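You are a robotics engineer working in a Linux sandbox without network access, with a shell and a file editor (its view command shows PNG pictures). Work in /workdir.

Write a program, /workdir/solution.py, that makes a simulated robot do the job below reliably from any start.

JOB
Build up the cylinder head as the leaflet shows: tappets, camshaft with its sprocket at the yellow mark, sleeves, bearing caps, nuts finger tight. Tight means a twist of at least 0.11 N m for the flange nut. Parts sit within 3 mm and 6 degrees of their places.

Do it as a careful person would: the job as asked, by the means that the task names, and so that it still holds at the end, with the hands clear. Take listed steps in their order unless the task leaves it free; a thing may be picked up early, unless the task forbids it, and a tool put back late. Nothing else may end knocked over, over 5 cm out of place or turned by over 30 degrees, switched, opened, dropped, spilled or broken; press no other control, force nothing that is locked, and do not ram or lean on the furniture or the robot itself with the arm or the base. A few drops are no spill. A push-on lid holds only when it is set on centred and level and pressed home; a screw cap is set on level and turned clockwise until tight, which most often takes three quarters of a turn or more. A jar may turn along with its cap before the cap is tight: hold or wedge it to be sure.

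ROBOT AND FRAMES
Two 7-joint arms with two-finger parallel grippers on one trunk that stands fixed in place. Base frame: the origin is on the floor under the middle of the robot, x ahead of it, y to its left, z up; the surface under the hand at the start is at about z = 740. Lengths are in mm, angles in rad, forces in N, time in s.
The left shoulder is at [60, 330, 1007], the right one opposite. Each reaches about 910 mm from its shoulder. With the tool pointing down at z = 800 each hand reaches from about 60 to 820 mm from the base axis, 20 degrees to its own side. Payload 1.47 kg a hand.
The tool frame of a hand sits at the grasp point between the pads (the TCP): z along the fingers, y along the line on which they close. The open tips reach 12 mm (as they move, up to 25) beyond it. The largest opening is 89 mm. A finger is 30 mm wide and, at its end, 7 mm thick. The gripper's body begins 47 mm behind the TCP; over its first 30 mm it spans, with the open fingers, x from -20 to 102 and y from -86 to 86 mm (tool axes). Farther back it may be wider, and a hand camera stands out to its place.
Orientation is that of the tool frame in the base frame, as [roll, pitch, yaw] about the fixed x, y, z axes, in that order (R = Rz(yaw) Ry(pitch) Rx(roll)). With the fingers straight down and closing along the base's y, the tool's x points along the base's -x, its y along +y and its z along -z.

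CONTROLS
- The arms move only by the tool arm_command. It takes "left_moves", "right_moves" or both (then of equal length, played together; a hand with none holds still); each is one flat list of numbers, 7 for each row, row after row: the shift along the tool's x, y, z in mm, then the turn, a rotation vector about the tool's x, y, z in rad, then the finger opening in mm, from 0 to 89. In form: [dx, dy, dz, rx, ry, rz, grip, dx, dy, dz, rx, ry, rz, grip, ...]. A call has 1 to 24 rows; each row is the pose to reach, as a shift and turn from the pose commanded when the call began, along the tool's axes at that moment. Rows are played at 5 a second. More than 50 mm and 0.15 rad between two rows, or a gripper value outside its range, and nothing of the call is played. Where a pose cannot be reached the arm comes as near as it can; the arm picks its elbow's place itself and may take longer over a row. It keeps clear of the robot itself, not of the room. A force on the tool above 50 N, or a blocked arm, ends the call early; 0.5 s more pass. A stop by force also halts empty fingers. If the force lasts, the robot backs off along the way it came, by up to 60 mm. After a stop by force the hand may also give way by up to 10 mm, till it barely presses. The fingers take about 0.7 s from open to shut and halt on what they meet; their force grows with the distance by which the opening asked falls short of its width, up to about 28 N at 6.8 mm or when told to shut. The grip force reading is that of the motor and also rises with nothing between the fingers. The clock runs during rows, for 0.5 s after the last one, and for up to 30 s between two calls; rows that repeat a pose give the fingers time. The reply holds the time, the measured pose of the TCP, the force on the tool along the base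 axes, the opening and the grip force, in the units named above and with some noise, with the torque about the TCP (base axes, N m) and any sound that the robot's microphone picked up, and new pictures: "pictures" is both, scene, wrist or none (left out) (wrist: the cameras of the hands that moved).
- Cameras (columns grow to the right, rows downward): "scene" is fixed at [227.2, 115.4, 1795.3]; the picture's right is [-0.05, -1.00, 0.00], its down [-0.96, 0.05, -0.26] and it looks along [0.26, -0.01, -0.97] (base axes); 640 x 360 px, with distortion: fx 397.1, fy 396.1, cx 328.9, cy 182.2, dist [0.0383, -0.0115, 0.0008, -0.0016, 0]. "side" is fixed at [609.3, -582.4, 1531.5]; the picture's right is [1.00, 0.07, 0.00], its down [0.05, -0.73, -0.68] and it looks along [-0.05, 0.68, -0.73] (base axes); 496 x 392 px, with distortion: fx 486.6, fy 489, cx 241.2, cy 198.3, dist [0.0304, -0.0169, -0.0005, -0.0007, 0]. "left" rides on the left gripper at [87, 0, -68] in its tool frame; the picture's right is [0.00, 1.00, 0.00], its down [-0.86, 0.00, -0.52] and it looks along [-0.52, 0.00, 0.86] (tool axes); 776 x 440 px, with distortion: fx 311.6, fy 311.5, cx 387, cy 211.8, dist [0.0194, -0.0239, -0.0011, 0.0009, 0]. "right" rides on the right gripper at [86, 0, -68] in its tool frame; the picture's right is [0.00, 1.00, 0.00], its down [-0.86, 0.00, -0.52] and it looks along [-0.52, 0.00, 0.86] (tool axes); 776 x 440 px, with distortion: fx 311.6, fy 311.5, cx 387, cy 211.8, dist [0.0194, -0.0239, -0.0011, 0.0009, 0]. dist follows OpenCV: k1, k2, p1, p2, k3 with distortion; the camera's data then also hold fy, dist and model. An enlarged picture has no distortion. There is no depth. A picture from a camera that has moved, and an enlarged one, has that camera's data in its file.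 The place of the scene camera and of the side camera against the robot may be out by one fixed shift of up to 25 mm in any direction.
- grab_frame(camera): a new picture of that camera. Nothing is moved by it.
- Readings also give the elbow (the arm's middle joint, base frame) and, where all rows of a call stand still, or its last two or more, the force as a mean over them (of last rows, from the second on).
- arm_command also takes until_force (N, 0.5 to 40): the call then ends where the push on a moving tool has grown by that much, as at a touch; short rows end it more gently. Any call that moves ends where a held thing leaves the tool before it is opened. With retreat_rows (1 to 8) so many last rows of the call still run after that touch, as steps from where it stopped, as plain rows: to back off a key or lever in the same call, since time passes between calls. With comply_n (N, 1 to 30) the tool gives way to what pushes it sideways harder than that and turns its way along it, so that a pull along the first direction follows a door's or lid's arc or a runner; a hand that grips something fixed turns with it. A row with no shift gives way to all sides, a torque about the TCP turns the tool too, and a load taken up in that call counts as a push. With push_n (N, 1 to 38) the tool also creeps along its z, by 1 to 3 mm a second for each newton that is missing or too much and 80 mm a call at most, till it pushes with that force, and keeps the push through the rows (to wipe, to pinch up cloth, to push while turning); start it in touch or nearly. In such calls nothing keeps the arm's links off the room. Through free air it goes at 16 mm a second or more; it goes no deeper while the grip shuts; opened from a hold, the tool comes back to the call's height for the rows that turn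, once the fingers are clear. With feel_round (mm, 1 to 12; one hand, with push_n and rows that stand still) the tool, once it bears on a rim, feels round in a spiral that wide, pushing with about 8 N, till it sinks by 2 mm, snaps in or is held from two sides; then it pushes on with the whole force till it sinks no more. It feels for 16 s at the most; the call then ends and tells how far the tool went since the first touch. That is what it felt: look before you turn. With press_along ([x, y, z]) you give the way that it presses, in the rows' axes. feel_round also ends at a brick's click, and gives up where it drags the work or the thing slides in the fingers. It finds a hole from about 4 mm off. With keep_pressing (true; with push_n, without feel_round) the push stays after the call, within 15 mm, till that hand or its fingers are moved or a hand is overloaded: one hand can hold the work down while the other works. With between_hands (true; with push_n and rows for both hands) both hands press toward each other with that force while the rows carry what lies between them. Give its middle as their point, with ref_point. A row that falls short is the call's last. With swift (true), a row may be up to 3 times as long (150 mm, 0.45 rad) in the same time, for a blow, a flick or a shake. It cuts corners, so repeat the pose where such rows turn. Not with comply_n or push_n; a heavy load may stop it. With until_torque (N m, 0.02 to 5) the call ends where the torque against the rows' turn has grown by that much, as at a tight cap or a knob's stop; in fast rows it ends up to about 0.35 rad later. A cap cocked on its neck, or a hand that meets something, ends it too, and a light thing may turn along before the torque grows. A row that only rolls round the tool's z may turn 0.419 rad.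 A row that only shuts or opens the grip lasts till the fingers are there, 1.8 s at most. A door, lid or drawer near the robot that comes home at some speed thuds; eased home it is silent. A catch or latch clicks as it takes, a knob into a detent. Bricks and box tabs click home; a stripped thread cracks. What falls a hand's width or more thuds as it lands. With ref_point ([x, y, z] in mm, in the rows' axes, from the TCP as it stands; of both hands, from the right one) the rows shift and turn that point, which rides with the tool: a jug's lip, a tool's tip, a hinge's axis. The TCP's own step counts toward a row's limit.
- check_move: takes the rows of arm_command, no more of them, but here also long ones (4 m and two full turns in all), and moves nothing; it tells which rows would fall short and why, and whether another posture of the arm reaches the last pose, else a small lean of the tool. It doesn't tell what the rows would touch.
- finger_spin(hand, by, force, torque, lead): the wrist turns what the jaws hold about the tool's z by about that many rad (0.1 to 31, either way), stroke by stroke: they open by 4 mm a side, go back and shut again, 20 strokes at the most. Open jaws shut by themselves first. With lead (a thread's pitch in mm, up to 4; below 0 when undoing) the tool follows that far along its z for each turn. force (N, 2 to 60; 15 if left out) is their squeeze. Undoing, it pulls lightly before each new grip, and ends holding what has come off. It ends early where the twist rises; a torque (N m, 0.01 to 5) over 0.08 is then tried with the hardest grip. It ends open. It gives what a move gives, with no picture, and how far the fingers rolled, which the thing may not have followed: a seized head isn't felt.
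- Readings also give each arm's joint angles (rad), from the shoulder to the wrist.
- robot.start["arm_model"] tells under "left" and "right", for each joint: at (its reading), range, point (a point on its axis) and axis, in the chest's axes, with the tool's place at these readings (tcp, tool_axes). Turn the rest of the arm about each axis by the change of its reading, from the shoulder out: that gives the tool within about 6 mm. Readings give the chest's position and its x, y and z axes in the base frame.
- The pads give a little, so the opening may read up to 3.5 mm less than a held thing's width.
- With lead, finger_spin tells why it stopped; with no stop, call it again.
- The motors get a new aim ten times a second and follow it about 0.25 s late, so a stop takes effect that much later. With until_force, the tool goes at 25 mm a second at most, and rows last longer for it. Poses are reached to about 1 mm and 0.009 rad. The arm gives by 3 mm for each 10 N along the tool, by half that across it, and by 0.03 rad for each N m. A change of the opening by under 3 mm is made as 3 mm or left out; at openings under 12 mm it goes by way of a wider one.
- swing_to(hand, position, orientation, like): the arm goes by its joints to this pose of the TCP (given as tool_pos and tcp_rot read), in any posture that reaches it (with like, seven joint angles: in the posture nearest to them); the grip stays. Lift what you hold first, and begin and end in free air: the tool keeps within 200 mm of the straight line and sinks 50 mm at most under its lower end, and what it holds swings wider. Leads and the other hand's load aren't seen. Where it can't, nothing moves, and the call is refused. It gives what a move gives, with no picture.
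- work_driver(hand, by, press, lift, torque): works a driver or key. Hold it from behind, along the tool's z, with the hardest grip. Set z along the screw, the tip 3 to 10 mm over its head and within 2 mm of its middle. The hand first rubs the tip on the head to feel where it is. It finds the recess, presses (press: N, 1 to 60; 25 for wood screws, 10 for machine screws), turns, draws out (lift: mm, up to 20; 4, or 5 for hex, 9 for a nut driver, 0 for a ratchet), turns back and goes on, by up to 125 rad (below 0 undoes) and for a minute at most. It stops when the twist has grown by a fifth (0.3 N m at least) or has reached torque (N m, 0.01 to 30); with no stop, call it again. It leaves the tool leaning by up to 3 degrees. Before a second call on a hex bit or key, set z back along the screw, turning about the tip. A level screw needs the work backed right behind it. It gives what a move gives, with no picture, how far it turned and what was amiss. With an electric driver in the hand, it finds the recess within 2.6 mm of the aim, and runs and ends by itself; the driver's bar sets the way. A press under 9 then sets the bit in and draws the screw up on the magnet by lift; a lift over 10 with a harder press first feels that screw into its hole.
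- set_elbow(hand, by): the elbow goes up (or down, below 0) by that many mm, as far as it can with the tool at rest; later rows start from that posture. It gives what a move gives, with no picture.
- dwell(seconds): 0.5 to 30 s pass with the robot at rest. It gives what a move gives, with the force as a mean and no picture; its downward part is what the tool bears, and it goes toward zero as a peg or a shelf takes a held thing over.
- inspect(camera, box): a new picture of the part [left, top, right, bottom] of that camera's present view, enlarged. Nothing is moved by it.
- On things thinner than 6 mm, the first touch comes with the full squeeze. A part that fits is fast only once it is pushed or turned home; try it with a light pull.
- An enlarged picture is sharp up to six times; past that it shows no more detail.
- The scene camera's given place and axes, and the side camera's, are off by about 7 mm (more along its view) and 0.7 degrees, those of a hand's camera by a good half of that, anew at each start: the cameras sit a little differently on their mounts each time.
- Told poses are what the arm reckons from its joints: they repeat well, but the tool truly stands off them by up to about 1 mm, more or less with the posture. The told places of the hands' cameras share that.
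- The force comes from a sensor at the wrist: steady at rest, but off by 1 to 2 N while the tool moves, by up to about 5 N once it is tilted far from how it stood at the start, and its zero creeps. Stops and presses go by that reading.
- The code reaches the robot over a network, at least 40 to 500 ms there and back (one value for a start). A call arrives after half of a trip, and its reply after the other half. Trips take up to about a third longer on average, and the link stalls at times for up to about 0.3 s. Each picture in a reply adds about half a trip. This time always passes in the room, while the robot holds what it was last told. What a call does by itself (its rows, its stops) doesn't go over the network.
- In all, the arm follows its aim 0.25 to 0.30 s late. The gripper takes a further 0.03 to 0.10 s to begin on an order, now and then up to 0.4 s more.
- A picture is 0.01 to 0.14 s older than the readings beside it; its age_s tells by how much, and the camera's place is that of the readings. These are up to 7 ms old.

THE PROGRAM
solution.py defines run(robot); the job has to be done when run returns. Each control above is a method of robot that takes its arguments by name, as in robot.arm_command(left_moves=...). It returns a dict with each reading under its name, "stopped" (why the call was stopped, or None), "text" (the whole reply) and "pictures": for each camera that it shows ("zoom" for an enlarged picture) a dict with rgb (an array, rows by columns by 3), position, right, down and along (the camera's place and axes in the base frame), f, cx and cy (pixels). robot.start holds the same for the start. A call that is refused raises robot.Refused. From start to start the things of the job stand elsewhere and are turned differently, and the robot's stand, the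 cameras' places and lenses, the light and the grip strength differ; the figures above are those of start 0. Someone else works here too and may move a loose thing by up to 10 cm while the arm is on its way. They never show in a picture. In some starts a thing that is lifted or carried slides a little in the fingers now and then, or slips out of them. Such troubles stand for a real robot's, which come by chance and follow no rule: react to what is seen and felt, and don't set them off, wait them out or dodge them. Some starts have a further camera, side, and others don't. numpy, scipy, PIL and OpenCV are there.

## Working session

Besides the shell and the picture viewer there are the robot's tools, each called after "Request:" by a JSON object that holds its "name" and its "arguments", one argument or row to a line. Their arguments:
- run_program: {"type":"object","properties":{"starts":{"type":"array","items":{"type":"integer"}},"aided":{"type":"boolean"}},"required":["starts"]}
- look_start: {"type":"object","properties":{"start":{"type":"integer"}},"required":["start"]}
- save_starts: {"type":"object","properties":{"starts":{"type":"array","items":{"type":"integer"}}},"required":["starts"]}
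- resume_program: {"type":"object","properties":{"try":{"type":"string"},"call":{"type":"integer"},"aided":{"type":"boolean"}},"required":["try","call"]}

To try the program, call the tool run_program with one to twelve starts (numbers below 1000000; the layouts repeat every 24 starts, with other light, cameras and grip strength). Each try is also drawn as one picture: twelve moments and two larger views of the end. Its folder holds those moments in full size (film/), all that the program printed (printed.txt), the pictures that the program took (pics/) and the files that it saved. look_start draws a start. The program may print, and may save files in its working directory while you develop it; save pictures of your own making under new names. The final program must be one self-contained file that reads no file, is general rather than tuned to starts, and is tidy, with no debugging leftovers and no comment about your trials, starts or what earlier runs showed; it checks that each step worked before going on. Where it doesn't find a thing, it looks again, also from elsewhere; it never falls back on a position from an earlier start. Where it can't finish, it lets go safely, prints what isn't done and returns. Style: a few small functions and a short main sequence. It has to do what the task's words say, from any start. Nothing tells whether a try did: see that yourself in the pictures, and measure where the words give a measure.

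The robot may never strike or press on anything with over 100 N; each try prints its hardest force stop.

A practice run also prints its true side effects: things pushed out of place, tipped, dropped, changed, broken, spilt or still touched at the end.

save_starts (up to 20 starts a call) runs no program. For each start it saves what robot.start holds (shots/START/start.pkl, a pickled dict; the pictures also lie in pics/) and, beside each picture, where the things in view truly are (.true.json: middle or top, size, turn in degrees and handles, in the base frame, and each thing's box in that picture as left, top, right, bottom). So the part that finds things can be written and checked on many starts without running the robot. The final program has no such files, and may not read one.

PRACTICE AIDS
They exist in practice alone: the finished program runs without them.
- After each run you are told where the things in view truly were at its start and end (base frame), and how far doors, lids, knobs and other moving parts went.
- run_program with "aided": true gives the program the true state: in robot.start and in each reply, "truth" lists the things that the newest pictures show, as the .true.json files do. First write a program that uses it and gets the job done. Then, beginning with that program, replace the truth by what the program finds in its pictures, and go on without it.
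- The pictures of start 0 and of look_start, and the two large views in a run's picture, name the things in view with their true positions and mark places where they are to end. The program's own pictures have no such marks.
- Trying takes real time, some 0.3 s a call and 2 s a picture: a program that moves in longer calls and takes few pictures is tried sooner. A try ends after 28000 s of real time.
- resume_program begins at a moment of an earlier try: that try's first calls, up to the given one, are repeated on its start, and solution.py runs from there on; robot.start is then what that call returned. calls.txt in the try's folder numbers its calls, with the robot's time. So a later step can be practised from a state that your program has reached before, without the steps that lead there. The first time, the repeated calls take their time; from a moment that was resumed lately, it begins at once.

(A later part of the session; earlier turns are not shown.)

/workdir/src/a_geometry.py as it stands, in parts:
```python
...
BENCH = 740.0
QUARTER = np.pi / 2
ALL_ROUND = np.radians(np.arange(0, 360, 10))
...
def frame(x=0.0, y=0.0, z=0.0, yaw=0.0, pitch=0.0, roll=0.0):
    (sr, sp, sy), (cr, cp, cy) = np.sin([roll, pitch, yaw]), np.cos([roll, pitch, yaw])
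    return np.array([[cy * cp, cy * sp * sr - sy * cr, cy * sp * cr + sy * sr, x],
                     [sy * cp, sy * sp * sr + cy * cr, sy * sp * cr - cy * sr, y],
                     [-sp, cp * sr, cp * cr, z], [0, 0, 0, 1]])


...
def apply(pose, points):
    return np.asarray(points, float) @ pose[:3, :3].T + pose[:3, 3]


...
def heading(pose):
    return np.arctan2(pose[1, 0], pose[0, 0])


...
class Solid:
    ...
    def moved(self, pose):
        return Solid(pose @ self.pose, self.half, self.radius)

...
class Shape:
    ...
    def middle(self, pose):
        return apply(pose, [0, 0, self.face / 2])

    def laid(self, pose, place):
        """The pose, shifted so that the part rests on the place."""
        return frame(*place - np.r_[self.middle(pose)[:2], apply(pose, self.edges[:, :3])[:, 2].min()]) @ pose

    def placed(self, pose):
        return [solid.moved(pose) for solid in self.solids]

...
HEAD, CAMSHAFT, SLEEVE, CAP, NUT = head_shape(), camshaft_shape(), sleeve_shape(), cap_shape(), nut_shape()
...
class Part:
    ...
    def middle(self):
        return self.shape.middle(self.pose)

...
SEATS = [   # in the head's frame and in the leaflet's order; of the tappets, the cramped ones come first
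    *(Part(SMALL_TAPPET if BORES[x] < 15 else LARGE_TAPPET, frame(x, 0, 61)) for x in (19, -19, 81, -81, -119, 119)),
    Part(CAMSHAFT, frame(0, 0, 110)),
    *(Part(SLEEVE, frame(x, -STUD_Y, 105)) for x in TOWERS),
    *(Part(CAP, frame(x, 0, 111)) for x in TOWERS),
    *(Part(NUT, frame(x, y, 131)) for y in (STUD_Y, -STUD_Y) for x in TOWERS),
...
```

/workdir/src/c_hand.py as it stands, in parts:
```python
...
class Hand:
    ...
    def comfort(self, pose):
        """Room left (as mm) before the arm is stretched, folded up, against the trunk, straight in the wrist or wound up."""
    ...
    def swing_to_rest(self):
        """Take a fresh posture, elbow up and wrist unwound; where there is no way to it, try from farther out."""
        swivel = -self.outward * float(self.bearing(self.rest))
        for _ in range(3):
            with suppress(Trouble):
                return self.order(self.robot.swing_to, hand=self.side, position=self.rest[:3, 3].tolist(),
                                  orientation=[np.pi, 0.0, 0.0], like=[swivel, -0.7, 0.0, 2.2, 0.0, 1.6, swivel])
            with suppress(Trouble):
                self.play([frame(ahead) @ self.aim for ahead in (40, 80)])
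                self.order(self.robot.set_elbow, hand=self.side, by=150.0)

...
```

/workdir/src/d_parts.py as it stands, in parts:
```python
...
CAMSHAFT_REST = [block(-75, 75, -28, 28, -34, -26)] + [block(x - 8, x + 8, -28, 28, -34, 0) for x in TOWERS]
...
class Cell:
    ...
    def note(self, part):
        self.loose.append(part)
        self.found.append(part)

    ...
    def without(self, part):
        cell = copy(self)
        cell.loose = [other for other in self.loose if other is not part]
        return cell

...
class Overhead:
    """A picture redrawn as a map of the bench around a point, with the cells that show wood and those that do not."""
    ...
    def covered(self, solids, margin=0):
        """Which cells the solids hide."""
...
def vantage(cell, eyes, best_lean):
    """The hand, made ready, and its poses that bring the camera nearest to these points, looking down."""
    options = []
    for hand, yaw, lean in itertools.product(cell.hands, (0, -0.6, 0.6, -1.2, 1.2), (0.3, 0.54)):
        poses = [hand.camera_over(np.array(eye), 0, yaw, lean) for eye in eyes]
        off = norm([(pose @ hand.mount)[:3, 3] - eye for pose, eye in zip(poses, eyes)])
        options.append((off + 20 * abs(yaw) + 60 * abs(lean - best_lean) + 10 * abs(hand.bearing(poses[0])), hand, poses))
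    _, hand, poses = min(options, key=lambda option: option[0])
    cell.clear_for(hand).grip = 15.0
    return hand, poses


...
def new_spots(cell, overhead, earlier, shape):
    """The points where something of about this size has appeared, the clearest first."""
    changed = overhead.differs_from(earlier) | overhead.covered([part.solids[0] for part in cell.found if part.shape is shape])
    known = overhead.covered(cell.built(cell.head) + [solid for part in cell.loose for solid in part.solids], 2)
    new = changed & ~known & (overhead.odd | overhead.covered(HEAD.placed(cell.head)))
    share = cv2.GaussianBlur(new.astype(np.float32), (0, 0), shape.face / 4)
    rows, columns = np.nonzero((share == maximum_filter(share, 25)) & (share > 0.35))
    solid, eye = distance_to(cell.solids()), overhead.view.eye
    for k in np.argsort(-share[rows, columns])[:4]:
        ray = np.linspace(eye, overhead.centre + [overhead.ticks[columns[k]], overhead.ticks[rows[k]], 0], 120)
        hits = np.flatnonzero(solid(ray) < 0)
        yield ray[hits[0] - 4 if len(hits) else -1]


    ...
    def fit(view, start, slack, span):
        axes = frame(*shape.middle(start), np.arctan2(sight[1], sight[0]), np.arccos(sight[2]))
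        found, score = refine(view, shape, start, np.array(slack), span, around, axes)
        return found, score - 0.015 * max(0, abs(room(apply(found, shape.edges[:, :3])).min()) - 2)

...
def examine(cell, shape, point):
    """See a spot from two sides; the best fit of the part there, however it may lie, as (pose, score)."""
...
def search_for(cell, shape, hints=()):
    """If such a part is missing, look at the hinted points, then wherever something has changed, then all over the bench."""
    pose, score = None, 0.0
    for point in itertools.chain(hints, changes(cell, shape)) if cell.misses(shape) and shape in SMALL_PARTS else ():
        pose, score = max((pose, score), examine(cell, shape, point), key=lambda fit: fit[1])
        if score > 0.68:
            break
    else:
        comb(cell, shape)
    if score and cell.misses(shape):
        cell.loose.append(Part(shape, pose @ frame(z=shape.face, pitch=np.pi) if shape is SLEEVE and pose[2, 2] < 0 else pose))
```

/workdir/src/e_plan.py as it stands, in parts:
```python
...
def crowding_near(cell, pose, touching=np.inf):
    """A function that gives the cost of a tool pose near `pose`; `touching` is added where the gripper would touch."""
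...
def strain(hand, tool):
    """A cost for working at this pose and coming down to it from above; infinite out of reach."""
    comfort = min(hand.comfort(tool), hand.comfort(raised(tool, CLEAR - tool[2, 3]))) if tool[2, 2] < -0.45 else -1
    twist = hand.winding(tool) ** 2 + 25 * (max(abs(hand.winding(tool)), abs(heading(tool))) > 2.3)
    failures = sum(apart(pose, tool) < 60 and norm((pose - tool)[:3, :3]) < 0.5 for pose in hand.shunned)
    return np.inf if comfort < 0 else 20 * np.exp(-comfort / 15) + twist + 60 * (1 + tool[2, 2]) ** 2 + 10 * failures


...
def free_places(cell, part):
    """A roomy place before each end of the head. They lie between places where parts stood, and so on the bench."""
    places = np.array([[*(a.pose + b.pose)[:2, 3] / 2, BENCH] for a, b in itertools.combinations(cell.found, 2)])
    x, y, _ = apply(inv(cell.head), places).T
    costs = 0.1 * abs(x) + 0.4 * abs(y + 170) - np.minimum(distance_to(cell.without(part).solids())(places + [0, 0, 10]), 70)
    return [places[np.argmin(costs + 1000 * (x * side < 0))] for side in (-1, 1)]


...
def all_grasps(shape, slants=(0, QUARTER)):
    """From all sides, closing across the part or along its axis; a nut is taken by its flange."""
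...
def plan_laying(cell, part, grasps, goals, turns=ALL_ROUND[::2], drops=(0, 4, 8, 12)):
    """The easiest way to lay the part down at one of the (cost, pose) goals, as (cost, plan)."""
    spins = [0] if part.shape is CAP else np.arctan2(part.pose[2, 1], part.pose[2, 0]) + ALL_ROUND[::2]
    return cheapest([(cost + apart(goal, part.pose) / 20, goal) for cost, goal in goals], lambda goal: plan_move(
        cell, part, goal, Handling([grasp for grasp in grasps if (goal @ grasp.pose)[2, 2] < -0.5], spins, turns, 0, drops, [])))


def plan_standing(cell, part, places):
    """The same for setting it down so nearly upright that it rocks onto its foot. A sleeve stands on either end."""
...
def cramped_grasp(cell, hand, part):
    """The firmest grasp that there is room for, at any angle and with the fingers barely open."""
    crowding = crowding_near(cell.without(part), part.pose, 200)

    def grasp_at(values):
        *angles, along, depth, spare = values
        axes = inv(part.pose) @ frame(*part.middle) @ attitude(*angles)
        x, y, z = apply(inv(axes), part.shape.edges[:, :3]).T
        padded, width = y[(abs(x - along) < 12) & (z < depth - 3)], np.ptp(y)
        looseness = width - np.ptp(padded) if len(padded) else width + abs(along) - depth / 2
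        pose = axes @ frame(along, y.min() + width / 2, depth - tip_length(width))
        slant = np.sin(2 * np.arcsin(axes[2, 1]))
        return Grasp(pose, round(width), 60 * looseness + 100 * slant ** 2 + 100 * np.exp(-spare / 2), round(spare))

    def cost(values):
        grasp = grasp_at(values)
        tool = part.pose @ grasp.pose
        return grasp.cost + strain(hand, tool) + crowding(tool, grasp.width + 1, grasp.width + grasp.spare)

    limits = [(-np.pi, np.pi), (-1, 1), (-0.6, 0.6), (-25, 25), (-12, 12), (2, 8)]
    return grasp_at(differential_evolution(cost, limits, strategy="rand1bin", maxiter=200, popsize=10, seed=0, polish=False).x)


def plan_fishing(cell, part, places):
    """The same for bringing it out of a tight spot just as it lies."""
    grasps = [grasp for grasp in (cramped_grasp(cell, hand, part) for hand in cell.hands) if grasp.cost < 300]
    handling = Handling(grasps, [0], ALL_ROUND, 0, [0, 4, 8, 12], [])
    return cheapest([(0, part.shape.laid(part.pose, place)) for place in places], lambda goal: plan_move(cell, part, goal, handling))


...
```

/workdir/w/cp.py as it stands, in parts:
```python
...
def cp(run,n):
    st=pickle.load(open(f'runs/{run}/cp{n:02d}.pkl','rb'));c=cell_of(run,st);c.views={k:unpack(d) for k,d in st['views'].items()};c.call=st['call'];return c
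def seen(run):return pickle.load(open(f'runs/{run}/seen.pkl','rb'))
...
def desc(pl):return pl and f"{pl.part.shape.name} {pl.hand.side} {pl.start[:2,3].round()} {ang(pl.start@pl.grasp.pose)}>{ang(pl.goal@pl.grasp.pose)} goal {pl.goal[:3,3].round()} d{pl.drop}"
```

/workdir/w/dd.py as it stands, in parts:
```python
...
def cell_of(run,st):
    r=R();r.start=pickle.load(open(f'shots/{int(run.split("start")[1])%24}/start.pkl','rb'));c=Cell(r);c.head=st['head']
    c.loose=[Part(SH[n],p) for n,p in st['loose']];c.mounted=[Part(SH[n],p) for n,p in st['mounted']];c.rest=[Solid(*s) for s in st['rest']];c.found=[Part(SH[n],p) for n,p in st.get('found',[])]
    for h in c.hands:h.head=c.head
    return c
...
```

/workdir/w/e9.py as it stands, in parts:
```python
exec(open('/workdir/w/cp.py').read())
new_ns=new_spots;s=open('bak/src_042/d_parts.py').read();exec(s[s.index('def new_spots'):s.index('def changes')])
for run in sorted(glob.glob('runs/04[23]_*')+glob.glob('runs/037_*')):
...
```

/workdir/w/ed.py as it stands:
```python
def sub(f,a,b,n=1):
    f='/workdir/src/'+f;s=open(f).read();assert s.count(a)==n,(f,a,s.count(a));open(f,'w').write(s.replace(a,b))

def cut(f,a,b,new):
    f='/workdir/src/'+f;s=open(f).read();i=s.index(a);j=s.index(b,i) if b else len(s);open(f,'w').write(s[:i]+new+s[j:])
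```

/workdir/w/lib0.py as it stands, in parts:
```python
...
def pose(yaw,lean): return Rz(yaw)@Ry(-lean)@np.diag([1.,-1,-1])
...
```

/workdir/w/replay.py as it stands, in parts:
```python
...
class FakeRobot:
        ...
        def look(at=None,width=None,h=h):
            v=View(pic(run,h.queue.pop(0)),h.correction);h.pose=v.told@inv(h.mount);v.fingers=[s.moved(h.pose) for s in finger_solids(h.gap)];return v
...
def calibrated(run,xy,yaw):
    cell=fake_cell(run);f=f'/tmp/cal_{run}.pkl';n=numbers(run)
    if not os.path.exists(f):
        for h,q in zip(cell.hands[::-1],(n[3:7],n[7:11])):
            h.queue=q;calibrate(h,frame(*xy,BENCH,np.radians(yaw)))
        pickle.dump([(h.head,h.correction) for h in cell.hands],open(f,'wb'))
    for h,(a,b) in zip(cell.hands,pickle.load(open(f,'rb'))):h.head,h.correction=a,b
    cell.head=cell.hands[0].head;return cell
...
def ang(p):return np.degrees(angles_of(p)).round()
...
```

View /tmp/m.jpg

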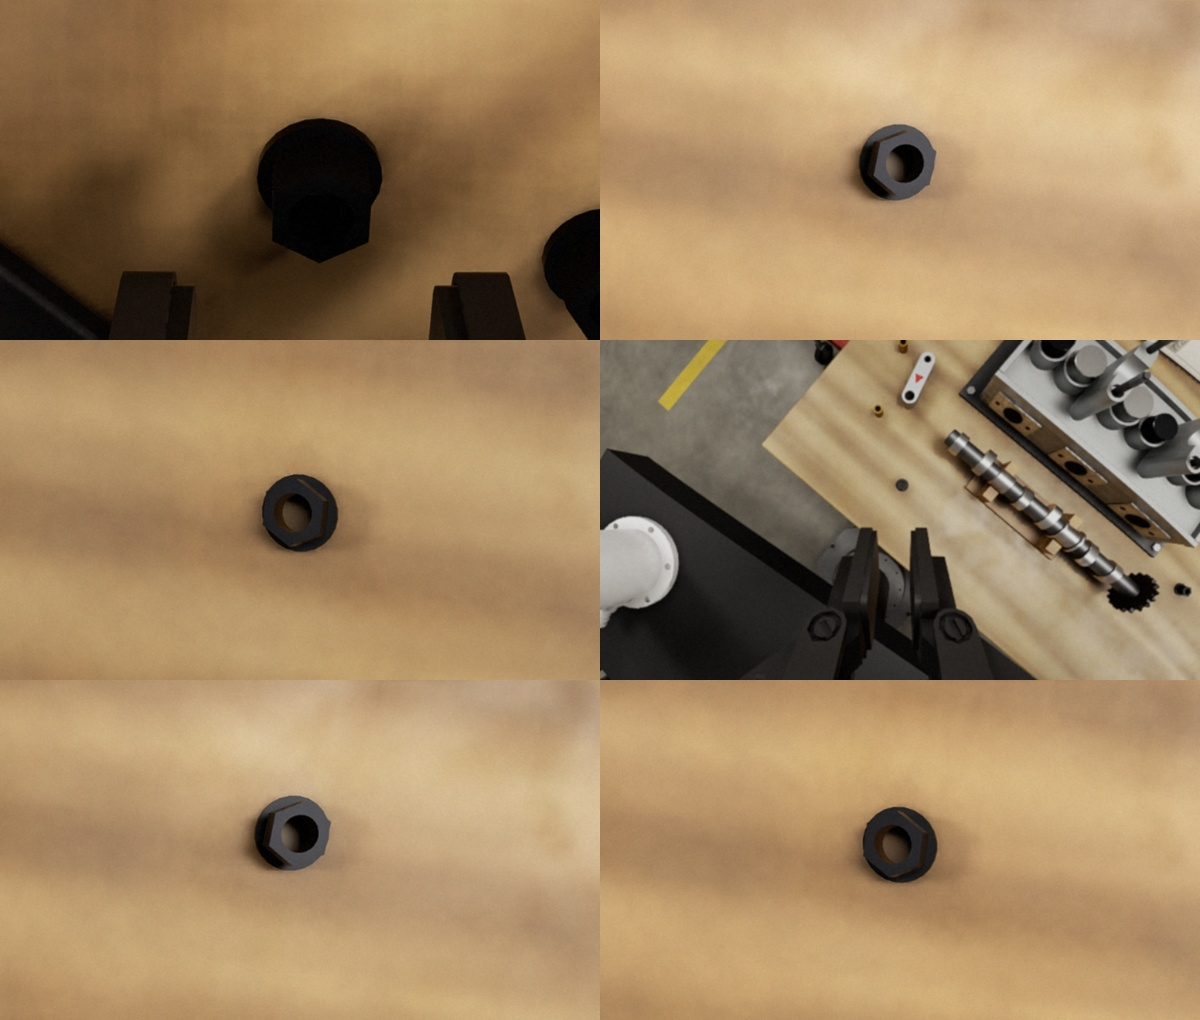

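```bash
cd /workdir; cat > w/r86.py <<'EOF'
exec(open('/workdir/w/replay.py').read())
run='050_start86';cell=calibrated(run,(550.9,-88.2),-96.07);print(cell.head[:3,3],np.degrees(heading(cell.head)))
cell.mounted=SEATS[:6]
for s,x,y,t in (CAP,666,170,-31),(CAP,481,143,-82),(SLEEVE,420,165,0),(SLEEVE,511,187,0),(NUT,629,-275,0),(NUT,453,-315,0),(NUT,487,-363,0):cell.note(Part(s,frame(x,y,740,np.radians(t))))
cam=frame(421.6,-65.6,774,np.radians(-96));cell.note(Part(CAMSHAFT,cam));cell.rest=[s.moved(cam) for s in CAMSHAFT_REST]
cell.found+=[Part(NUT,frame(495,-298,740))]
h=cell.hands[1];h.gap=15;cell.hands[0].gap=15
_v=vantage
vantage=lambda *a:(h,[None,None])
for q in (303,306),(317,320):
    h.queue=list(q);t=time.time();pose,score=examine(cell,NUT,np.array([357,83,746.]));print('->',NUT.middle(pose),pose[:3,2],score,time.time()-t)
vantage=_v
l=cell.hands[0];l.queue=[33,312];a=l.look();b=l.look()
for p in new_spots(cell,Overhead(b,b.eye,300),a,NUT):
    hand,poses=vantage(cell,[[*(p + side * cell.head[:3, 0])[:2], BENCH + 320] for side in (-55, 55)], 0.3)
    print(p,hand.side,[(q[:3,3].round(),ang(q),hand.comfort(q)) for q in poses])
EOF
OMP_NUM_THREADS=1 python3 w/r86.py
```

```text
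[550.43 -88.13 739.6 ] -95.90868150510684
-> [355.    84.62 745.76] [ 0. -0.  1.] 0.6153538050734313 10.655561923980713
-> [355.3   84.55 745.8 ] [-0. -0.  1.] 0.6469230769230769 10.17292594909668
[354.78  83.62 750.  ] right [(array([298., 139., 970.]), array([ -0., -17.,   0.]), np.float64(44.87865146394921)), (array([287.,  29., 970.]), array([ -0., -17.,   0.]), np.float64(33.55489354361879))]
[ 68.28 245.62 750.  ] right [(array([ 11., 301., 970.]), array([ -0., -17.,   0.]), np.float64(-241.62134853605082)), (array([  0., 191., 970.]), array([ -0., -17.,   0.]), np.float64(-252.94510645638118))]
```

```bash
cd /workdir; cat > /tmp/e1.py <<'EOF'
exec(open('/workdir/w/ed.py').read())
sub('d_parts.py','''        off = norm([(pose @ hand.mount)[:3, 3] - eye for pose, eye in zip(poses, eyes)])
''','''        off = norm([(pose @ hand.mount)[:3, 3] - eye for pose, eye in zip(poses, eyes)])
        off += 1000 * (min(map(hand.comfort, poses)) < 0)
''',1)
sub('d_parts.py','''    new = changed & ~known & (overhead.odd | overhead.covered(HEAD.placed(cell.head)))
''','''    amid_wood = cv2.GaussianBlur(overhead.wood.astype(np.float32), (0, 0), 25) > 0.03
    new = changed & ~known & (overhead.odd & amid_wood | overhead.covered(HEAD.placed(cell.head)))
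''',1)
sub('d_parts.py','''        pose, score = max((pose, score), examine(cell, shape, point), key=lambda fit: fit[1])
        if score > 0.68:
            break
''','''        with suppress(Trouble):
            pose, score = max((pose, score), examine(cell, shape, point), key=lambda fit: fit[1])
        if score > 0.68 or score > 0.58 and pose[2, 2] > 0.98 and pose[2, 3] < BENCH + 2:
            break
''',1)
EOF
python3 /tmp/e1.py; OMP_NUM_THREADS=1 python3 w/r86.py; cat w/d3.py; cat w/dd.py
```

```text
[550.43 -88.13 739.6 ] -95.90868150510684
-> [355.    84.62 745.76] [ 0. -0.  1.] 0.6153538050734313 10.680906534194946
-> [355.3   84.55 745.8 ] [-0. -0.  1.] 0.6469230769230769 10.394914388656616
[354.78  83.62 750.  ] right [(array([298., 139., 970.]), array([ -0., -17.,   0.]), np.float64(44.87865146394921)), (array([287.,  29., 970.]), array([ -0., -17.,   0.]), np.float64(33.55489354361879))]
exec(open('w/dd.py').read())
V=len(sys.argv)>1 and sys.argv[1]=='v'
def DEBUG(*a):
    SC.append(float(a[-1]))
    if V:print(*a)
class H:
    def travel(s,*a):pass
    def camera_over(s,*a):pass
    def look(s,*a):return s.v.pop(0)
ims=[];OUT=[]
for r in [a for a in sys.argv[1:] if a!='v'] or RUNS:
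    D=load(r);ref={d['n']:d for d in D if d['kind'] in('ref','mid')};now=[d for d in D if d['kind']=='now']
    end=next((i for i,d in enumerate(D) if d['kind']=='cam'),len(D));close=[d for d in D[:end] if d['kind']=='close']
    c=cell_of(r,now[0]['state']);c.found=[Part(SH[n],p) for n,p in ref[0]['state']['loose'] if n!='camshaft']
    spots={}
    for sh in {NAME[d['target']['name']] for d in close}:
        spots[sh]=[(d['n'],p) for d in now for p in new_spots(c,Overhead(view(d),view(d).eye,300),view(ref[d['n']]),sh)]
    T=np.array([d['target']['centre'] for d in close])
    0 and print(r,'false spots',[(sh.name[:3],n,*apply(inv(c.head),p).astype(int).tolist()) for sh in spots for n,p in spots[sh] if norm(T-p,axis=1).min()>35])
    for a,b in zip(close[::2],close[1::2]):
        t=a['target'];sh=NAME[t['name']];tc=np.array(t['centre']);mine=[(n,p) for n,p in spots[sh] if norm(p-tc)<35]
        p=mine[0][1] if mine else tc+[3,3,-8];h=H();vs=[view(a),view(b)];h.v=list(vs);n=len(c.loose);t0=time.time()
        vantage=lambda *a:(h,[0,0]);SC=[0];examine(c,sh,p);q=c.loose.pop() if len(c.loose)>n else None
        print(' ',len(ims)//2,sh.name,apply(inv(c.head),tc).round(),t['tilt'],len(mine),'->',q and (q.middle-tc,int(np.degrees(np.arccos(q.pose[2,2])))),max(SC),'t%.0f'%(time.time()-t0),flush=True)
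        OUT.append((r,now[0]['state'],sh.name,q and q.pose,t))
        for v in vs:
            im=v.raw[:,:,::-1].copy()
            if q:dots(im,v,sh.visible(q.pose,v.eye)[0])
            ims.append(cv2.putText(cv2.resize(im[50:390,218:558],(190,190),interpolation=cv2.INTER_AREA),str(len(ims)//2),(3,14),0,.5,(0,0,255)))
mont(ims,8,f'w/{r}.png');pickle.dump(OUT,open(f'w/fallen_{r}.pkl','wb'))
import sys;exec(open('/workdir/w/plan1.py').read().split("if __name__")[0].replace('def search_for(*a):pass',''))
DEBUG=lambda *a:0
SH={s.name:s for s in(SMALL_TAPPET,LARGE_TAPPET,SLEEVE,CAP,NUT,CAMSHAFT)}
def load(run):return pickle.load(open(f'/workdir/runs/{run}/data.pkl','rb'))
def rgb(d):return cv2.imdecode(d['png'],1)
def view(d):
    v=View(dict(d['pic'],rgb=rgb(d)),d['corr']);v.fingers=[s.moved(d['tool']) for s in finger_solids(d['gap'])];v.raw=rgb(d);return v
def cell_of(run,st):
    r=R();r.start=pickle.load(open(f'shots/{int(run.split("start")[1])%24}/start.pkl','rb'));c=Cell(r);c.head=st['head']
    c.loose=[Part(SH[n],p) for n,p in st['loose']];c.mounted=[Part(SH[n],p) for n,p in st['mounted']];c.rest=[Solid(*s) for s in st['rest']];c.found=[Part(SH[n],p) for n,p in st.get('found',[])]
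    for h in c.hands:h.head=c.head
    return c
def dots(im,v,pts,col=(0,255,0),k=1):
    for u in v.project(pts):
        if abs(u).max()<3000:cv2.circle(im,(int((u[0]*k+(k-1)/2)*16),int((u[1]*k+(k-1)/2)*16)),14,col,-1,cv2.LINE_AA,4)
    return im
def mont(ims,cols,f='w/a.png'):
    ims=list(ims);ims+=[ims[0]*0]*(-len(ims)%cols);cv2.imwrite(f,np.vstack([np.hstack(ims[i:i+cols]) for i in range(0,len(ims),cols)]))
RUNS=[f'029_start{s}' for s in(9,13,15,16,17,19,23,3)]
```

```bash
cd /workdir; cat w/cp.py; cat w/x_cap.py; for s in 1 4; do echo == $s; grep -E "PICK|EXAMINE|TROUBLE|TESTDROP|SETDOWN|AFTER|SEATED" runs/049_start$s/log.txt | tail -14 | cut -c1-250; done
```

```text
import sys,os;os.chdir('/workdir')
exec(open('/workdir/w/dd.py').read())
np.set_printoptions(precision=2,suppress=True,linewidth=190)
def unpack(d):
    v=View(dict(d['pic'],rgb=cv2.imdecode(d['png'],1)),d['corr']);v.fingers=[Solid(*s) for s in d['fingers']];v.raw=cv2.imdecode(d['png'],1);return v
def cp(run,n):
    st=pickle.load(open(f'runs/{run}/cp{n:02d}.pkl','rb'));c=cell_of(run,st);c.views={k:unpack(d) for k,d in st['views'].items()};c.call=st['call'];return c
def seen(run):return pickle.load(open(f'runs/{run}/seen.pkl','rb'))
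def ang(p):return np.degrees(angles_of(p)).round()
def desc(pl):return pl and f"{pl.part.shape.name} {pl.hand.side} {pl.start[:2,3].round()} {ang(pl.start@pl.grasp.pose)}>{ang(pl.goal@pl.grasp.pose)} goal {pl.goal[:3,3].round()} d{pl.drop}"

ROW=[];N=[0]
class Again(Exception):pass
def flush():
    if ROW:print(*ROW)
    ROW[:]=[]
_ins=insert
def insert(cell,plan):
    if plan.part.shape is not CAP:return _ins(cell,plan)
    h=plan.hand;seat=inv(cell.head)@plan.goal;plan.home=h.head@seat@inv(plan.held);goal=raised(plan.home,40)
    see_held(plan);ROW.append('OK');flush();N[0]+=1
    if N[0]>6:raise SystemExit
    goals=[*plan_way(cell,plan,goal),goal];path=[p for a,b in zip((h.aim,*goals),goals) for p in h.line(a,b,20.)]
    k=int(RNG.integers(1,len(path)));first=max(0,k-20)
    if first:h.play(path[:first])
    rows=path[first:k+2];h.play(rows,([h.grip]*(k-1-first)+[min(89,h.gap+8)]*3)[:len(rows)]);h.set_grip(0)
    ROW.append('[%d] drop%s'%(CALLS[0],apply(inv(cell.head),(path[k]@plan.held)[:3,3]).astype(int)));log(ROW[-1])
    plan.goal=plan.start;set_down(cell,plan);search_for(cell,CAP,[CAP.middle(plan.goal)]);raise Again
def told(r,c,s,hints=()):
    if s is CAP and len(hints):
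        p=None if c.misses(CAP) else c.loose[-1]
        t=p and min(TR or [([0,0,0],0)],key=lambda t:norm(t[0]-p.middle))
        ROW.append('LOST%s;'%TR if not p else 'at%s up%.1f end%.1f e%.0f/%d;'%(apply(inv(c.head),p.middle).astype(int),p.pose[2,2],p.pose[2,1],norm(t[0]-p.middle),abs(t[1]-np.degrees(np.arccos(np.clip(p.pose[2,2],-1,1))))))
TR=[]
wrap('examine',None,lambda r,c,s,p:TR.extend(t for t in truth('cap') if t not in TR))
wrap('search_for',lambda *a:TR.clear(),told)
wrap('pick',lambda c,p:p.part.shape is CAP and ROW.append('w%.0f>%s'%(p.grasp.width,'%.1f'%p.goal[2,2] if p.on_bench else 'seat')))
def run(robot):
    robot=ROBOT[0]=Counting(robot);cell=Cell(robot)
    try:
        get_ready(cell);survey(cell);mount(cell,SEATS[6]);survey(cell)
        while not cell.misses(CAP):
            try:fetch(cell,SEATS[9+N[0]%2])
            except Again:pass
    except SystemExit:pass
    except Trouble as e:log(traceback.format_exc());ROW.append(e)
    finally:flush();pickle.dump(SEEN,open('seen.pkl','wb'))
    print('real %.0f s'%(time.time()-T0))
== 1
[470] SETDOWN [636.45 -11.88 810.62] hand [624.    7.3 838.6] 21.9 [([651.0, -10.0, 810.0], 90), ([597.0, -70.0, 751.0], 0)]
[472] AFTER [([649.0, -10.0, 808.0], 90), ([597.0, -70.0, 751.0], 0)]
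[478] EXAMINE bearing cap [646. -10. 811.] -> (array([649.2, -10.4, 809.4]), array([0.99, 0.14, 0.05])) 0.70 [([649.0, -10.0, 808.0], 90), ([597.0, -70.0, 751.0], 0)] t 3908
[480] PICK bearing cap left at [596.67 -69.19] [  -0.   11. -174.] -> [ 130. -194.] [ -0.  12. -88.] drop 0 comfort 45 37 t 4041
[492] SETDOWN [ 493.73 -141.69  740.  ] hand [597.3 -69.3 786.4] 72.1 [([649.0, -10.0, 808.0], 90), ([597.0, -69.0, 771.0], 0)]
[496] AFTER [([649.0, -10.0, 808.0], 90), ([494.0, -142.0, 751.0], 0)]
[504] EXAMINE bearing cap [ 494. -142.  750.] -> (array([ 493.8, -141.8,  750.2]), array([ 0.  , -0.01,  1.  ])) 0.93 [([649.0, -10.0, 808.0], 90), ([494.0, -142.0, 751.0], 0)] t 4171
[506] PICK bearing cap left at [ 493.74 -141.71] [ 0. -8.  2.] -> [-50.   0.] [-0. -8.  2.] drop 2 comfort 58 62 t 4243
[519] SETDOWN [ 493.78 -142.33  740.16] hand [ 495.7 -135.1  818.8] 0.0 [([649.0, -10.0, 808.0], 90), ([479.0, -155.0, 750.0], 90)]
[521] AFTER [([649.0, -10.0, 808.0], 90), ([479.0, -155.0, 750.0], 90)]
[529] EXAMINE bearing cap [ 494. -142.  750.] -> (array([ 478.8, -155. ,  751.3]), array([ 0.53, -0.85, -0.05])) 0.62 [([649.0, -10.0, 808.0], 90), ([479.0, -155.0, 750.0], 90)] t 4343
[542] EXAMINE bearing cap [ 494. -153.  750.] -> (array([ 478.4, -155.2,  751. ]), array([ 0.53, -0.84, -0.03])) 0.66 [([649.0, -10.0, 808.0], 90), ([479.0, -155.0, 750.0], 90)] t 4424
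[548] EXAMINE bearing cap [ 461. -171.  750.] -> (array([ 477.5, -154.9,  751.4]), array([ 0.53, -0.85, -0.04])) 0.68 [([649.0, -10.0, 808.0], 90), ([479.0, -155.0, 750.0], 90)] t 4525
[548] TROUBLE in choose no bearing cap was found where it can be taken
== 4
[226] EXAMINE bearing cap [531. -47. 750.] -> (array([531.3, -24.3, 762.4]), array([-1.  ,  0.  ,  0.06])) 0.53 [([752.0, 256.0, 750.0], 0), ([599.0, -4.0, 753.0], 113)] t 1300
[232] EXAMINE bearing cap [600. -11. 750.] -> (array([598.6,  -3.4, 753.6]), array([ 0.83,  0.31, -0.46])) 0.69 [([752.0, 256.0, 750.0], 0), ([599.0, -4.0, 753.0], 113)] t 1500
[234] PICK bearing cap left at [752.06 256.46] [ -0. -15.  77.] -> [-50.   0.] [ -0. -15.   2.] drop 2 comfort 29 66 t 1620
[247] SETDOWN [752.34 256.01 740.  ] hand [736.4 201.2 816.8] 0.0 [([707.0, 237.0, 750.0], 90), ([599.0, -4.0, 753.0], 113)]
[249] AFTER [([707.0, 237.0, 750.0], 90), ([599.0, -4.0, 753.0], 113)]
[255] EXAMINE bearing cap [752. 256. 750.] -> None 0.00 [([707.0, 237.0, 750.0], 90), ([599.0, -4.0, 753.0], 113)] t 1728
[264] EXAMINE bearing cap [530. -48. 750.] -> (array([513.1, -11. , 771. ]), array([ 1.  ,  0.  , -0.06])) 0.51 [([707.0, 237.0, 750.0], 90), ([599.0, -4.0, 753.0], 113)] t 1892
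[270] EXAMINE bearing cap [526.  56. 750.] -> (array([531.6,  28.1, 762.2]), array([-1.  ,  0.01,  0.04])) 0.53 [([707.0, 237.0, 750.0], 90), ([599.0, -4.0, 753.0], 113)] t 1990
[276] EXAMINE bearing cap [563. -31. 784.] -> (array([566. , -10. , 802.1]), array([ 1.  , -0.  ,  0.03])) 0.54 [([707.0, 237.0, 750.0], 90), ([599.0, -4.0, 753.0], 113)] t 2167
[282] EXAMINE bearing cap [560.  62. 784.] -> None 0.00 [([707.0, 237.0, 750.0], 90), ([599.0, -4.0, 753.0], 113)] t 2272
[291] EXAMINE bearing cap [533. -46. 750.] -> (array([531.1, -41.5, 763. ]), array([-1.  ,  0.01,  0.07])) 0.51 [([707.0, 237.0, 750.0], 90), ([599.0, -4.0, 753.0], 113)] t 2436
[297] EXAMINE bearing cap [585. -30. 784.] -> (array([568.8,  -6. , 779.5]), array([ 1.  , -0.  , -0.04])) 0.52 [([707.0, 237.0, 750.0], 90), ([599.0, -4.0, 753.0], 113)] t 2596
[303] EXAMINE bearing cap [711. 258. 750.] -> (array([706.3, 238.6, 751.8]), array([-0.98,  0.2 ,  0.02])) 0.78 [([707.0, 237.0, 750.0], 90), ([599.0, -4.0, 753.0], 113)] t 2693
[303] TROUBLE in choose no bearing cap was found where it can be taken
```

```bash
cd /workdir; cat > w/d10.py <<'EOF'
exec(open('/workdir/w/cp.py').read())
for run in sys.argv[1:]:
    S=seen(run);c=cell_of(run,S[-1]['state'])
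    for p in [p for p in c.loose if p.shape is CAP]:
        print(run,apply(inv(c.head),p.middle),(inv(c.head)@p.pose)[:3,1],(inv(c.head)@p.pose)[:3,2],'rest',apply(inv(c.head),c.rest[0].pose[:3,3]))
        cr=crowding_near(c.without(p),p.pose,200)
        for h in c.hands:
            t=time.time();g=cramped_grasp(c,h,p);tool=p.pose@g.pose
            print('  ',h.side,'cost %.0f'%g.cost,'w',g.width,'spare',g.spare,ang(tool),'strain %.0f crowd %.0f'%(strain(h,tool),cr(tool,g.width+1,g.width+g.spare)),p.shape.middle(inv(g.pose)),'t%.0f'%(time.time()-t))
        print(desc(plan_fishing(c,p,free_places(c,p))))
EOF
OMP_NUM_THREADS=1 python3 w/d10.py 049_start4 049_start1; grep -E "PICK|EXAMINE|TROUBLE|TESTDROP|SETDOWN|AFTER|SEATED|drop\[" runs/049_start1/log.txt | tail -32 | head -20 | cut -c1-250
```

```text
049_start4 [   1.96 -106.26   14.02] [ 0.95  0.31 -0.01] [-0.28  0.84 -0.46] rest [ -10.95 -129.8     4.38]
   left cost 9 w 74 spare 7 [ 3. -2. 27.] strain 2 crowd 261 [-6.77 -0.   11.01] t6
   right cost 10 w 74 spare 8 [ 2. -1. 29.] strain 0 crowd 262 [-6.7  -0.   10.97] t11
[369] EXAMINE bearing cap [ 494. -142.  753.] -> (array([ 486. , -135.6,  751.1]), array([ 0.47, -0.88, -0.03])) 0.69 [([614.0, 304.0, 750.0], 0), ([486.0, -136.0, 750.0], 90)] t 2830
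[371] PICK bearing cap right at [ 481.24 -126.83] [ -3. -44. 120.] -> [ 131. -190.] [ -0.  25. -20.] drop 6 comfort 56 86 t 2867
[381] SETDOWN [ 497.39 -143.02  743.84] hand [ 486.2 -136.8  787. ] 72.1 [([614.0, 304.0, 750.0], 0), ([486.0, -135.0, 770.0], 90)]
[385] AFTER [([614.0, 304.0, 750.0], 0), ([597.0, -70.0, 751.0], 0)]
[391] EXAMINE bearing cap [ 494. -142.  753.] -> None 0.00 [([614.0, 304.0, 750.0], 0), ([597.0, -70.0, 751.0], 0)] t 2977
[404] EXAMINE bearing cap [598. -57. 750.] -> (array([596.8, -69.2, 750.4]), array([ 0.01, -0.01,  1.  ])) 0.95 [([614.0, 304.0, 750.0], 0), ([597.0, -70.0, 751.0], 0)] t 3089
[406] PICK bearing cap left at [613.62 303.72] [ -0. -25.  84.] -> [50. -0.] [ -0. -25. -88.] drop 0 comfort 55 35 t 3123
[420] [420] drop[-12  -8 148]
[420] SETDOWN [613.96 303.56 740.  ] hand [674.4   0.6 914.4] 0.0 [([646.0, -11.0, 808.0], 90), ([597.0, -70.0, 751.0], 0)]
[422] AFTER [([646.0, -11.0, 808.0], 90), ([597.0, -70.0, 751.0], 0)]
[428] EXAMINE bearing cap [614. 304. 750.] -> None 0.00 [([646.0, -11.0, 808.0], 90), ([597.0, -70.0, 751.0], 0)] t 3220
[437] EXAMINE bearing cap [509.  56. 750.] -> None 0.00 [([646.0, -11.0, 808.0], 90), ([597.0, -70.0, 751.0], 0)] t 3306
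[443] EXAMINE bearing cap [547. -27. 777.] -> None 0.00 [([646.0, -11.0, 808.0], 90), ([597.0, -70.0, 751.0], 0)] t 3392
[449] EXAMINE bearing cap [517. -39. 769.] -> None 0.00 [([646.0, -11.0, 808.0], 90), ([597.0, -70.0, 751.0], 0)] t 3526
[458] EXAMINE bearing cap [636.  28. 807.] -> (array([646.3, -10.2, 810.9]), array([0.99, 0.17, 0.02])) 0.75 [([646.0, -11.0, 808.0], 90), ([597.0, -70.0, 751.0], 0)] t 3691
[460] PICK bearing cap left at [636.45 -11.88] [ -2. -13.  10.] -> [ 120. -192.] [  -2.  -13. -100.] drop 4 comfort 52 50 t 3817
[470] TROUBLE in pick the left arm was stopped in row 3 (left hand): the held thing left the tool; the commanded pose is now the measured one
[470] SETDOWN [636.45 -11.88 810.62] hand [624.    7.3 838.6] 21.9 [([651.0, -10.0, 810.0], 90), ([597.0, -70.0, 751.0], 0)]
[472] AFTER [([649.0, -10.0, 808.0], 90), ([597.0, -70.0, 751.0], 0)]
[478] EXAMINE bearing cap [646. -10. 811.] -> (array([649.2, -10.4, 809.4]), array([0.99, 0.14, 0.05])) 0.70 [([649.0, -10.0, 808.0], 90), ([597.0, -70.0, 751.0], 0)] t 3908Traceback (most recent call last):
  File "/workdir/w/d10.py", line 10, in <module>
    print(desc(plan_fishing(c,p,free_places(c,p))))
          ~~~~^^^^^^^^^^^^^^^^^^^^^^^^^^^^^^^^^^^^
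  File "<string>", line 10, in desc
AttributeError: 'tuple' object has no attribute 'part'
```

```bash
cd /workdir; sed -i 's/print(desc(plan_fishing(c,p,free_places(c,p))))/print(desc(plan_fishing(c,p,free_places(c,p))[1]))/' w/d10.py; cat > w/d11.py <<'EOF'
exec(open('/workdir/w/cp.py').read())
import scipy.optimize as so
_cn=crowding_near
for run in sys.argv[1:]:
    S=seen(run);c=cell_of(run,S[-1]['state'])
    p=[p for p in c.loose if p.shape is CAP][0]
    cr=_cn(c.without(p),p.pose,200)
    for touch in 200,600:
      for sd in range(3):
        differential_evolution=lambda f,l,**k:so.differential_evolution(f,l,**dict(k,seed=sd,popsize=15,maxiter=300))
        crowding_near=lambda c,p,t=np.inf:_cn(c,p,touch if t==200 else t)
        h=c.hands[0]
        t=time.time();g=cramped_grasp(c,h,p);tool=p.pose@g.pose
        print(run,touch,sd,'cost %.0f'%g.cost,'w',g.width,'spare',g.spare,ang(tool),'strain %.0f crowd %.0f'%(strain(h,tool),cr(tool,g.width+1,g.width+g.spare)),p.shape.middle(inv(g.pose)),'t%.0f'%(time.time()-t),flush=True)
EOF
(OMP_NUM_THREADS=1 python3 w/d11.py 049_start4 > /tmp/a.txt 2>&1 &  OMP_NUM_THREADS=1 python3 w/d11.py 049_start1 > /tmp/b.txt 2>&1; wait); cat /tmp/a.txt /tmp/b.txt
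```

```text
049_start4 200 0 cost 52 w 74 spare 7 [  7. -44.  34.] strain 7 crowd 61 [-10.86  -0.    11.71] t22
049_start4 200 1 cost 40 w 74 spare 5 [  2. -25.  32.] strain 2 crowd 61 [-10.63   0.    12.39] t18
049_start4 200 2 cost 41 w 74 spare 7 [  8. -42.  34.] strain 6 crowd 60 [-9.43 -0.   10.96] t21
049_start4 600 0 cost 51 w 74 spare 7 [  6. -45.  36.] strain 7 crowd 60 [-10.06   0.    11.58] t26
049_start4 600 1 cost 61 w 74 spare 5 [  6. -42.  37.] strain 6 crowd 59 [-9.8  -0.   12.37] t23
049_start4 600 2 cost 44 w 74 spare 5 [  6. -40.  35.] strain 5 crowd 60 [-8.94 -0.   11.46] t23
049_start1 200 0 cost 2 w 72 spare 8 [-2. -0.  8.] strain 2 crowd 272 [21.66  0.   14.39] t33
049_start1 200 1 cost 3 w 72 spare 8 [-1. -0.  8.] strain 2 crowd 272 [21.77 -0.   13.89] t34
049_start1 200 2 cost 4 w 72 spare 7 [-2. -1.  8.] strain 1 crowd 274 [21.73  0.   14.76] t38
049_start1 600 0 cost 7 w 72 spare 7 [ 0. -0.  8.] strain 2 crowd 283 [21.04 -0.   12.86] t27
049_start1 600 1 cost 11 w 72 spare 5 [-2. -1.  8.] strain 2 crowd 273 [21.7   0.   14.81] t23
049_start1 600 2 cost 6 w 72 spare 7 [   2.    1. -172.] strain 32 crowd 284 [-21.18  -0.    14.57] t26
```

```bash
cd /workdir; python3 - <<'EOF'
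exec(open('/workdir/w/ed.py').read())
sub('e_plan.py','maxiter=200, popsize=10','maxiter=300, popsize=15',1)
EOF
grep -E "PICK|EXAMINE|TROUBLE|drop\[" runs/049_start22/log.txt | tail -36 | head -14| cut -c1-250; cat > w/d12.py <<'EOF'
exec(open('/workdir/w/cp.py').read())
run='049_start22';S=seen(run);c=cell_of(run,S[-1]['state'])
p=Part(CAP,CAP.laid(frame(yaw=1.,pitch=np.pi),np.r_[S[-1]['at'][:2],740]));c.loose.append(p)
pl=free_places(c,p);print(c.head[:3,3],pl)
for place in pl:
  for turn in ALL_ROUND[::6]:
    for way in 1,-1:
        level,steep=(CAP.laid(frame(yaw=turn,pitch=way*t),place) for t in (QUARTER,1.95))
        a=plan_standing(c.without(p),Part(CAP,level),[place])
        b=[plan_laying(c,p,all_grasps(CAP),[(0,g)],[0]) for g in (level,steep)]
        print(place,round(np.degrees(turn)),way,'%.0f'%a[0],['%.0f'%x[0] for x in b],flush=True)
EOF
OMP_NUM_THREADS=1 timeout 550 python3 w/d12.py
```

```text
[287] PICK bearing cap left at [848.95 232.26] [ -0. -30.  36.] -> [-50.  -0.] [ -0. -30.  -4.] drop 3.5 comfort 17 30 t 1745
[300] [300] drop[-246   61   36]
[308] EXAMINE bearing cap [849. 233. 750.] -> (array([832.1, 250. , 750.1]), array([-0.01,  0.  ,  1.  ])) 0.93 [([831.0, 252.0, 751.0], 0), ([657.0, -178.0, 751.0], 0)] t 1898
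[310] PICK bearing cap left at [832.14 249.99] [ -0. -35.  52.] -> [-136. -129.] [ -0. -35.  53.] drop 0 comfort 13 51 t 1943
[330] EXAMINE bearing cap [648. 125. 750.] -> (array([648.4, 124.9, 750.5]), array([ 0.03, -0.03,  1.  ])) 0.90 [([648.0, 126.0, 751.0], 0), ([657.0, -178.0, 751.0], 0)] t 2147
[332] PICK bearing cap right at [648.09 125.16] [  2. -15.  52.] -> [50. -0.] [ -0. -15.  -4.] drop 3.5 comfort 46 30 t 2189
[345] [345] drop[-62 -74 121]
[355] EXAMINE bearing cap [649. 126. 751.] -> (array([675.4, 103. , 750.3]), array([-0.01,  0.  , -1.  ])) 0.95 [([675.0, 105.0, 751.0], 180), ([657.0, -178.0, 751.0], 0)] t 2394
[357] PICK bearing cap right at [675.5  102.99] [  0. -19.  24.] -> [-136. -129.] [  0. -19.  24.] drop 0 comfort 42 38 t 2507
[380] EXAMINE bearing cap [648. 125. 750.] -> (array([648.9, 124.2, 750.3]), array([-0.01,  0.01, -1.  ])) 0.95 [([649.0, 126.0, 751.0], 180), ([657.0, -178.0, 751.0], 0)] t 2668
[382] PICK bearing cap left at [649.01 124.18] [ 0. -0. -3.] -> [-136. -129.] [  0.  -0. -13.] drop 0 comfort 66 66 t 2840
[403] EXAMINE bearing cap [648. 125. 750.] -> (array([647.9, 124. , 750.4]), array([ 0.  ,  0.01, -1.  ])) 0.93 [([648.0, 126.0, 751.0], 180), ([657.0, -178.0, 751.0], 0)] t 3002
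[405] PICK bearing cap left at [647.84 123.96] [  0.   2. -11.] -> [-136. -129.] [  0.   2. -11.] drop 0 comfort 71 71 t 3082
[426] EXAMINE bearing cap [648. 125. 750.] -> (array([648.2, 124. , 750.3]), array([ 0.  ,  0.01, -1.  ])) 0.93 [([648.0, 126.0, 751.0], 180), ([657.0, -178.0, 751.0], 0)] t 3204
[766.41 -20.27 740.26] [array([647.68, 125.  , 740.  ]), array([ 596.43, -164.17,  740.  ])]
[647.68 125.   740.  ] 0 1 inf ['inf', 'inf']
[647.68 125.   740.  ] 0 -1 84 ['inf', 'inf']
[647.68 125.   740.  ] 60 1 inf ['inf', 'inf']
[647.68 125.   740.  ] 60 -1 inf ['inf', 'inf']
[647.68 125.   740.  ] 120 1 87 ['inf', 'inf']
[647.68 125.   740.  ] 120 -1 inf ['inf', 'inf']
[647.68 125.   740.  ] 180 1 84 ['inf', 'inf']
[647.68 125.   740.  ] 180 -1 inf ['inf', 'inf']
[647.68 125.   740.  ] 240 1 inf ['inf', 'inf']
[647.68 125.   740.  ] 240 -1 inf ['inf', 'inf']
[647.68 125.   740.  ] 300 1 inf ['inf', 'inf']
[647.68 125.   740.  ] 300 -1 86 ['inf', 'inf']
[ 596.43 -164.17  740.  ] 0 1 inf ['inf', 'inf']
[ 596.43 -164.17  740.  ] 0 -1 91 ['inf', 'inf']
[ 596.43 -164.17  740.  ] 60 1 inf ['inf', 'inf']
[ 596.43 -164.17  740.  ] 60 -1 inf ['inf', 'inf']
[ 596.43 -164.17  740.  ] 120 1 inf ['inf', 'inf']
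[ 596.43 -164.17  740.  ] 120 -1 inf ['inf', 'inf']
[ 596.43 -164.17  740.  ] 180 1 92 ['inf', 'inf']
[ 596.43 -164.17  740.  ] 180 -1 inf ['inf', 'inf']
[ 596.43 -164.17  740.  ] 240 1 inf ['inf', 'inf']
[ 596.43 -164.17  740.  ] 240 -1 inf ['inf', 'inf']
[ 596.43 -164.17  740.  ] 300 1 inf ['inf', 'inf']
[ 596.43 -164.17  740.  ] 300 -1 inf ['inf', 'inf']
```

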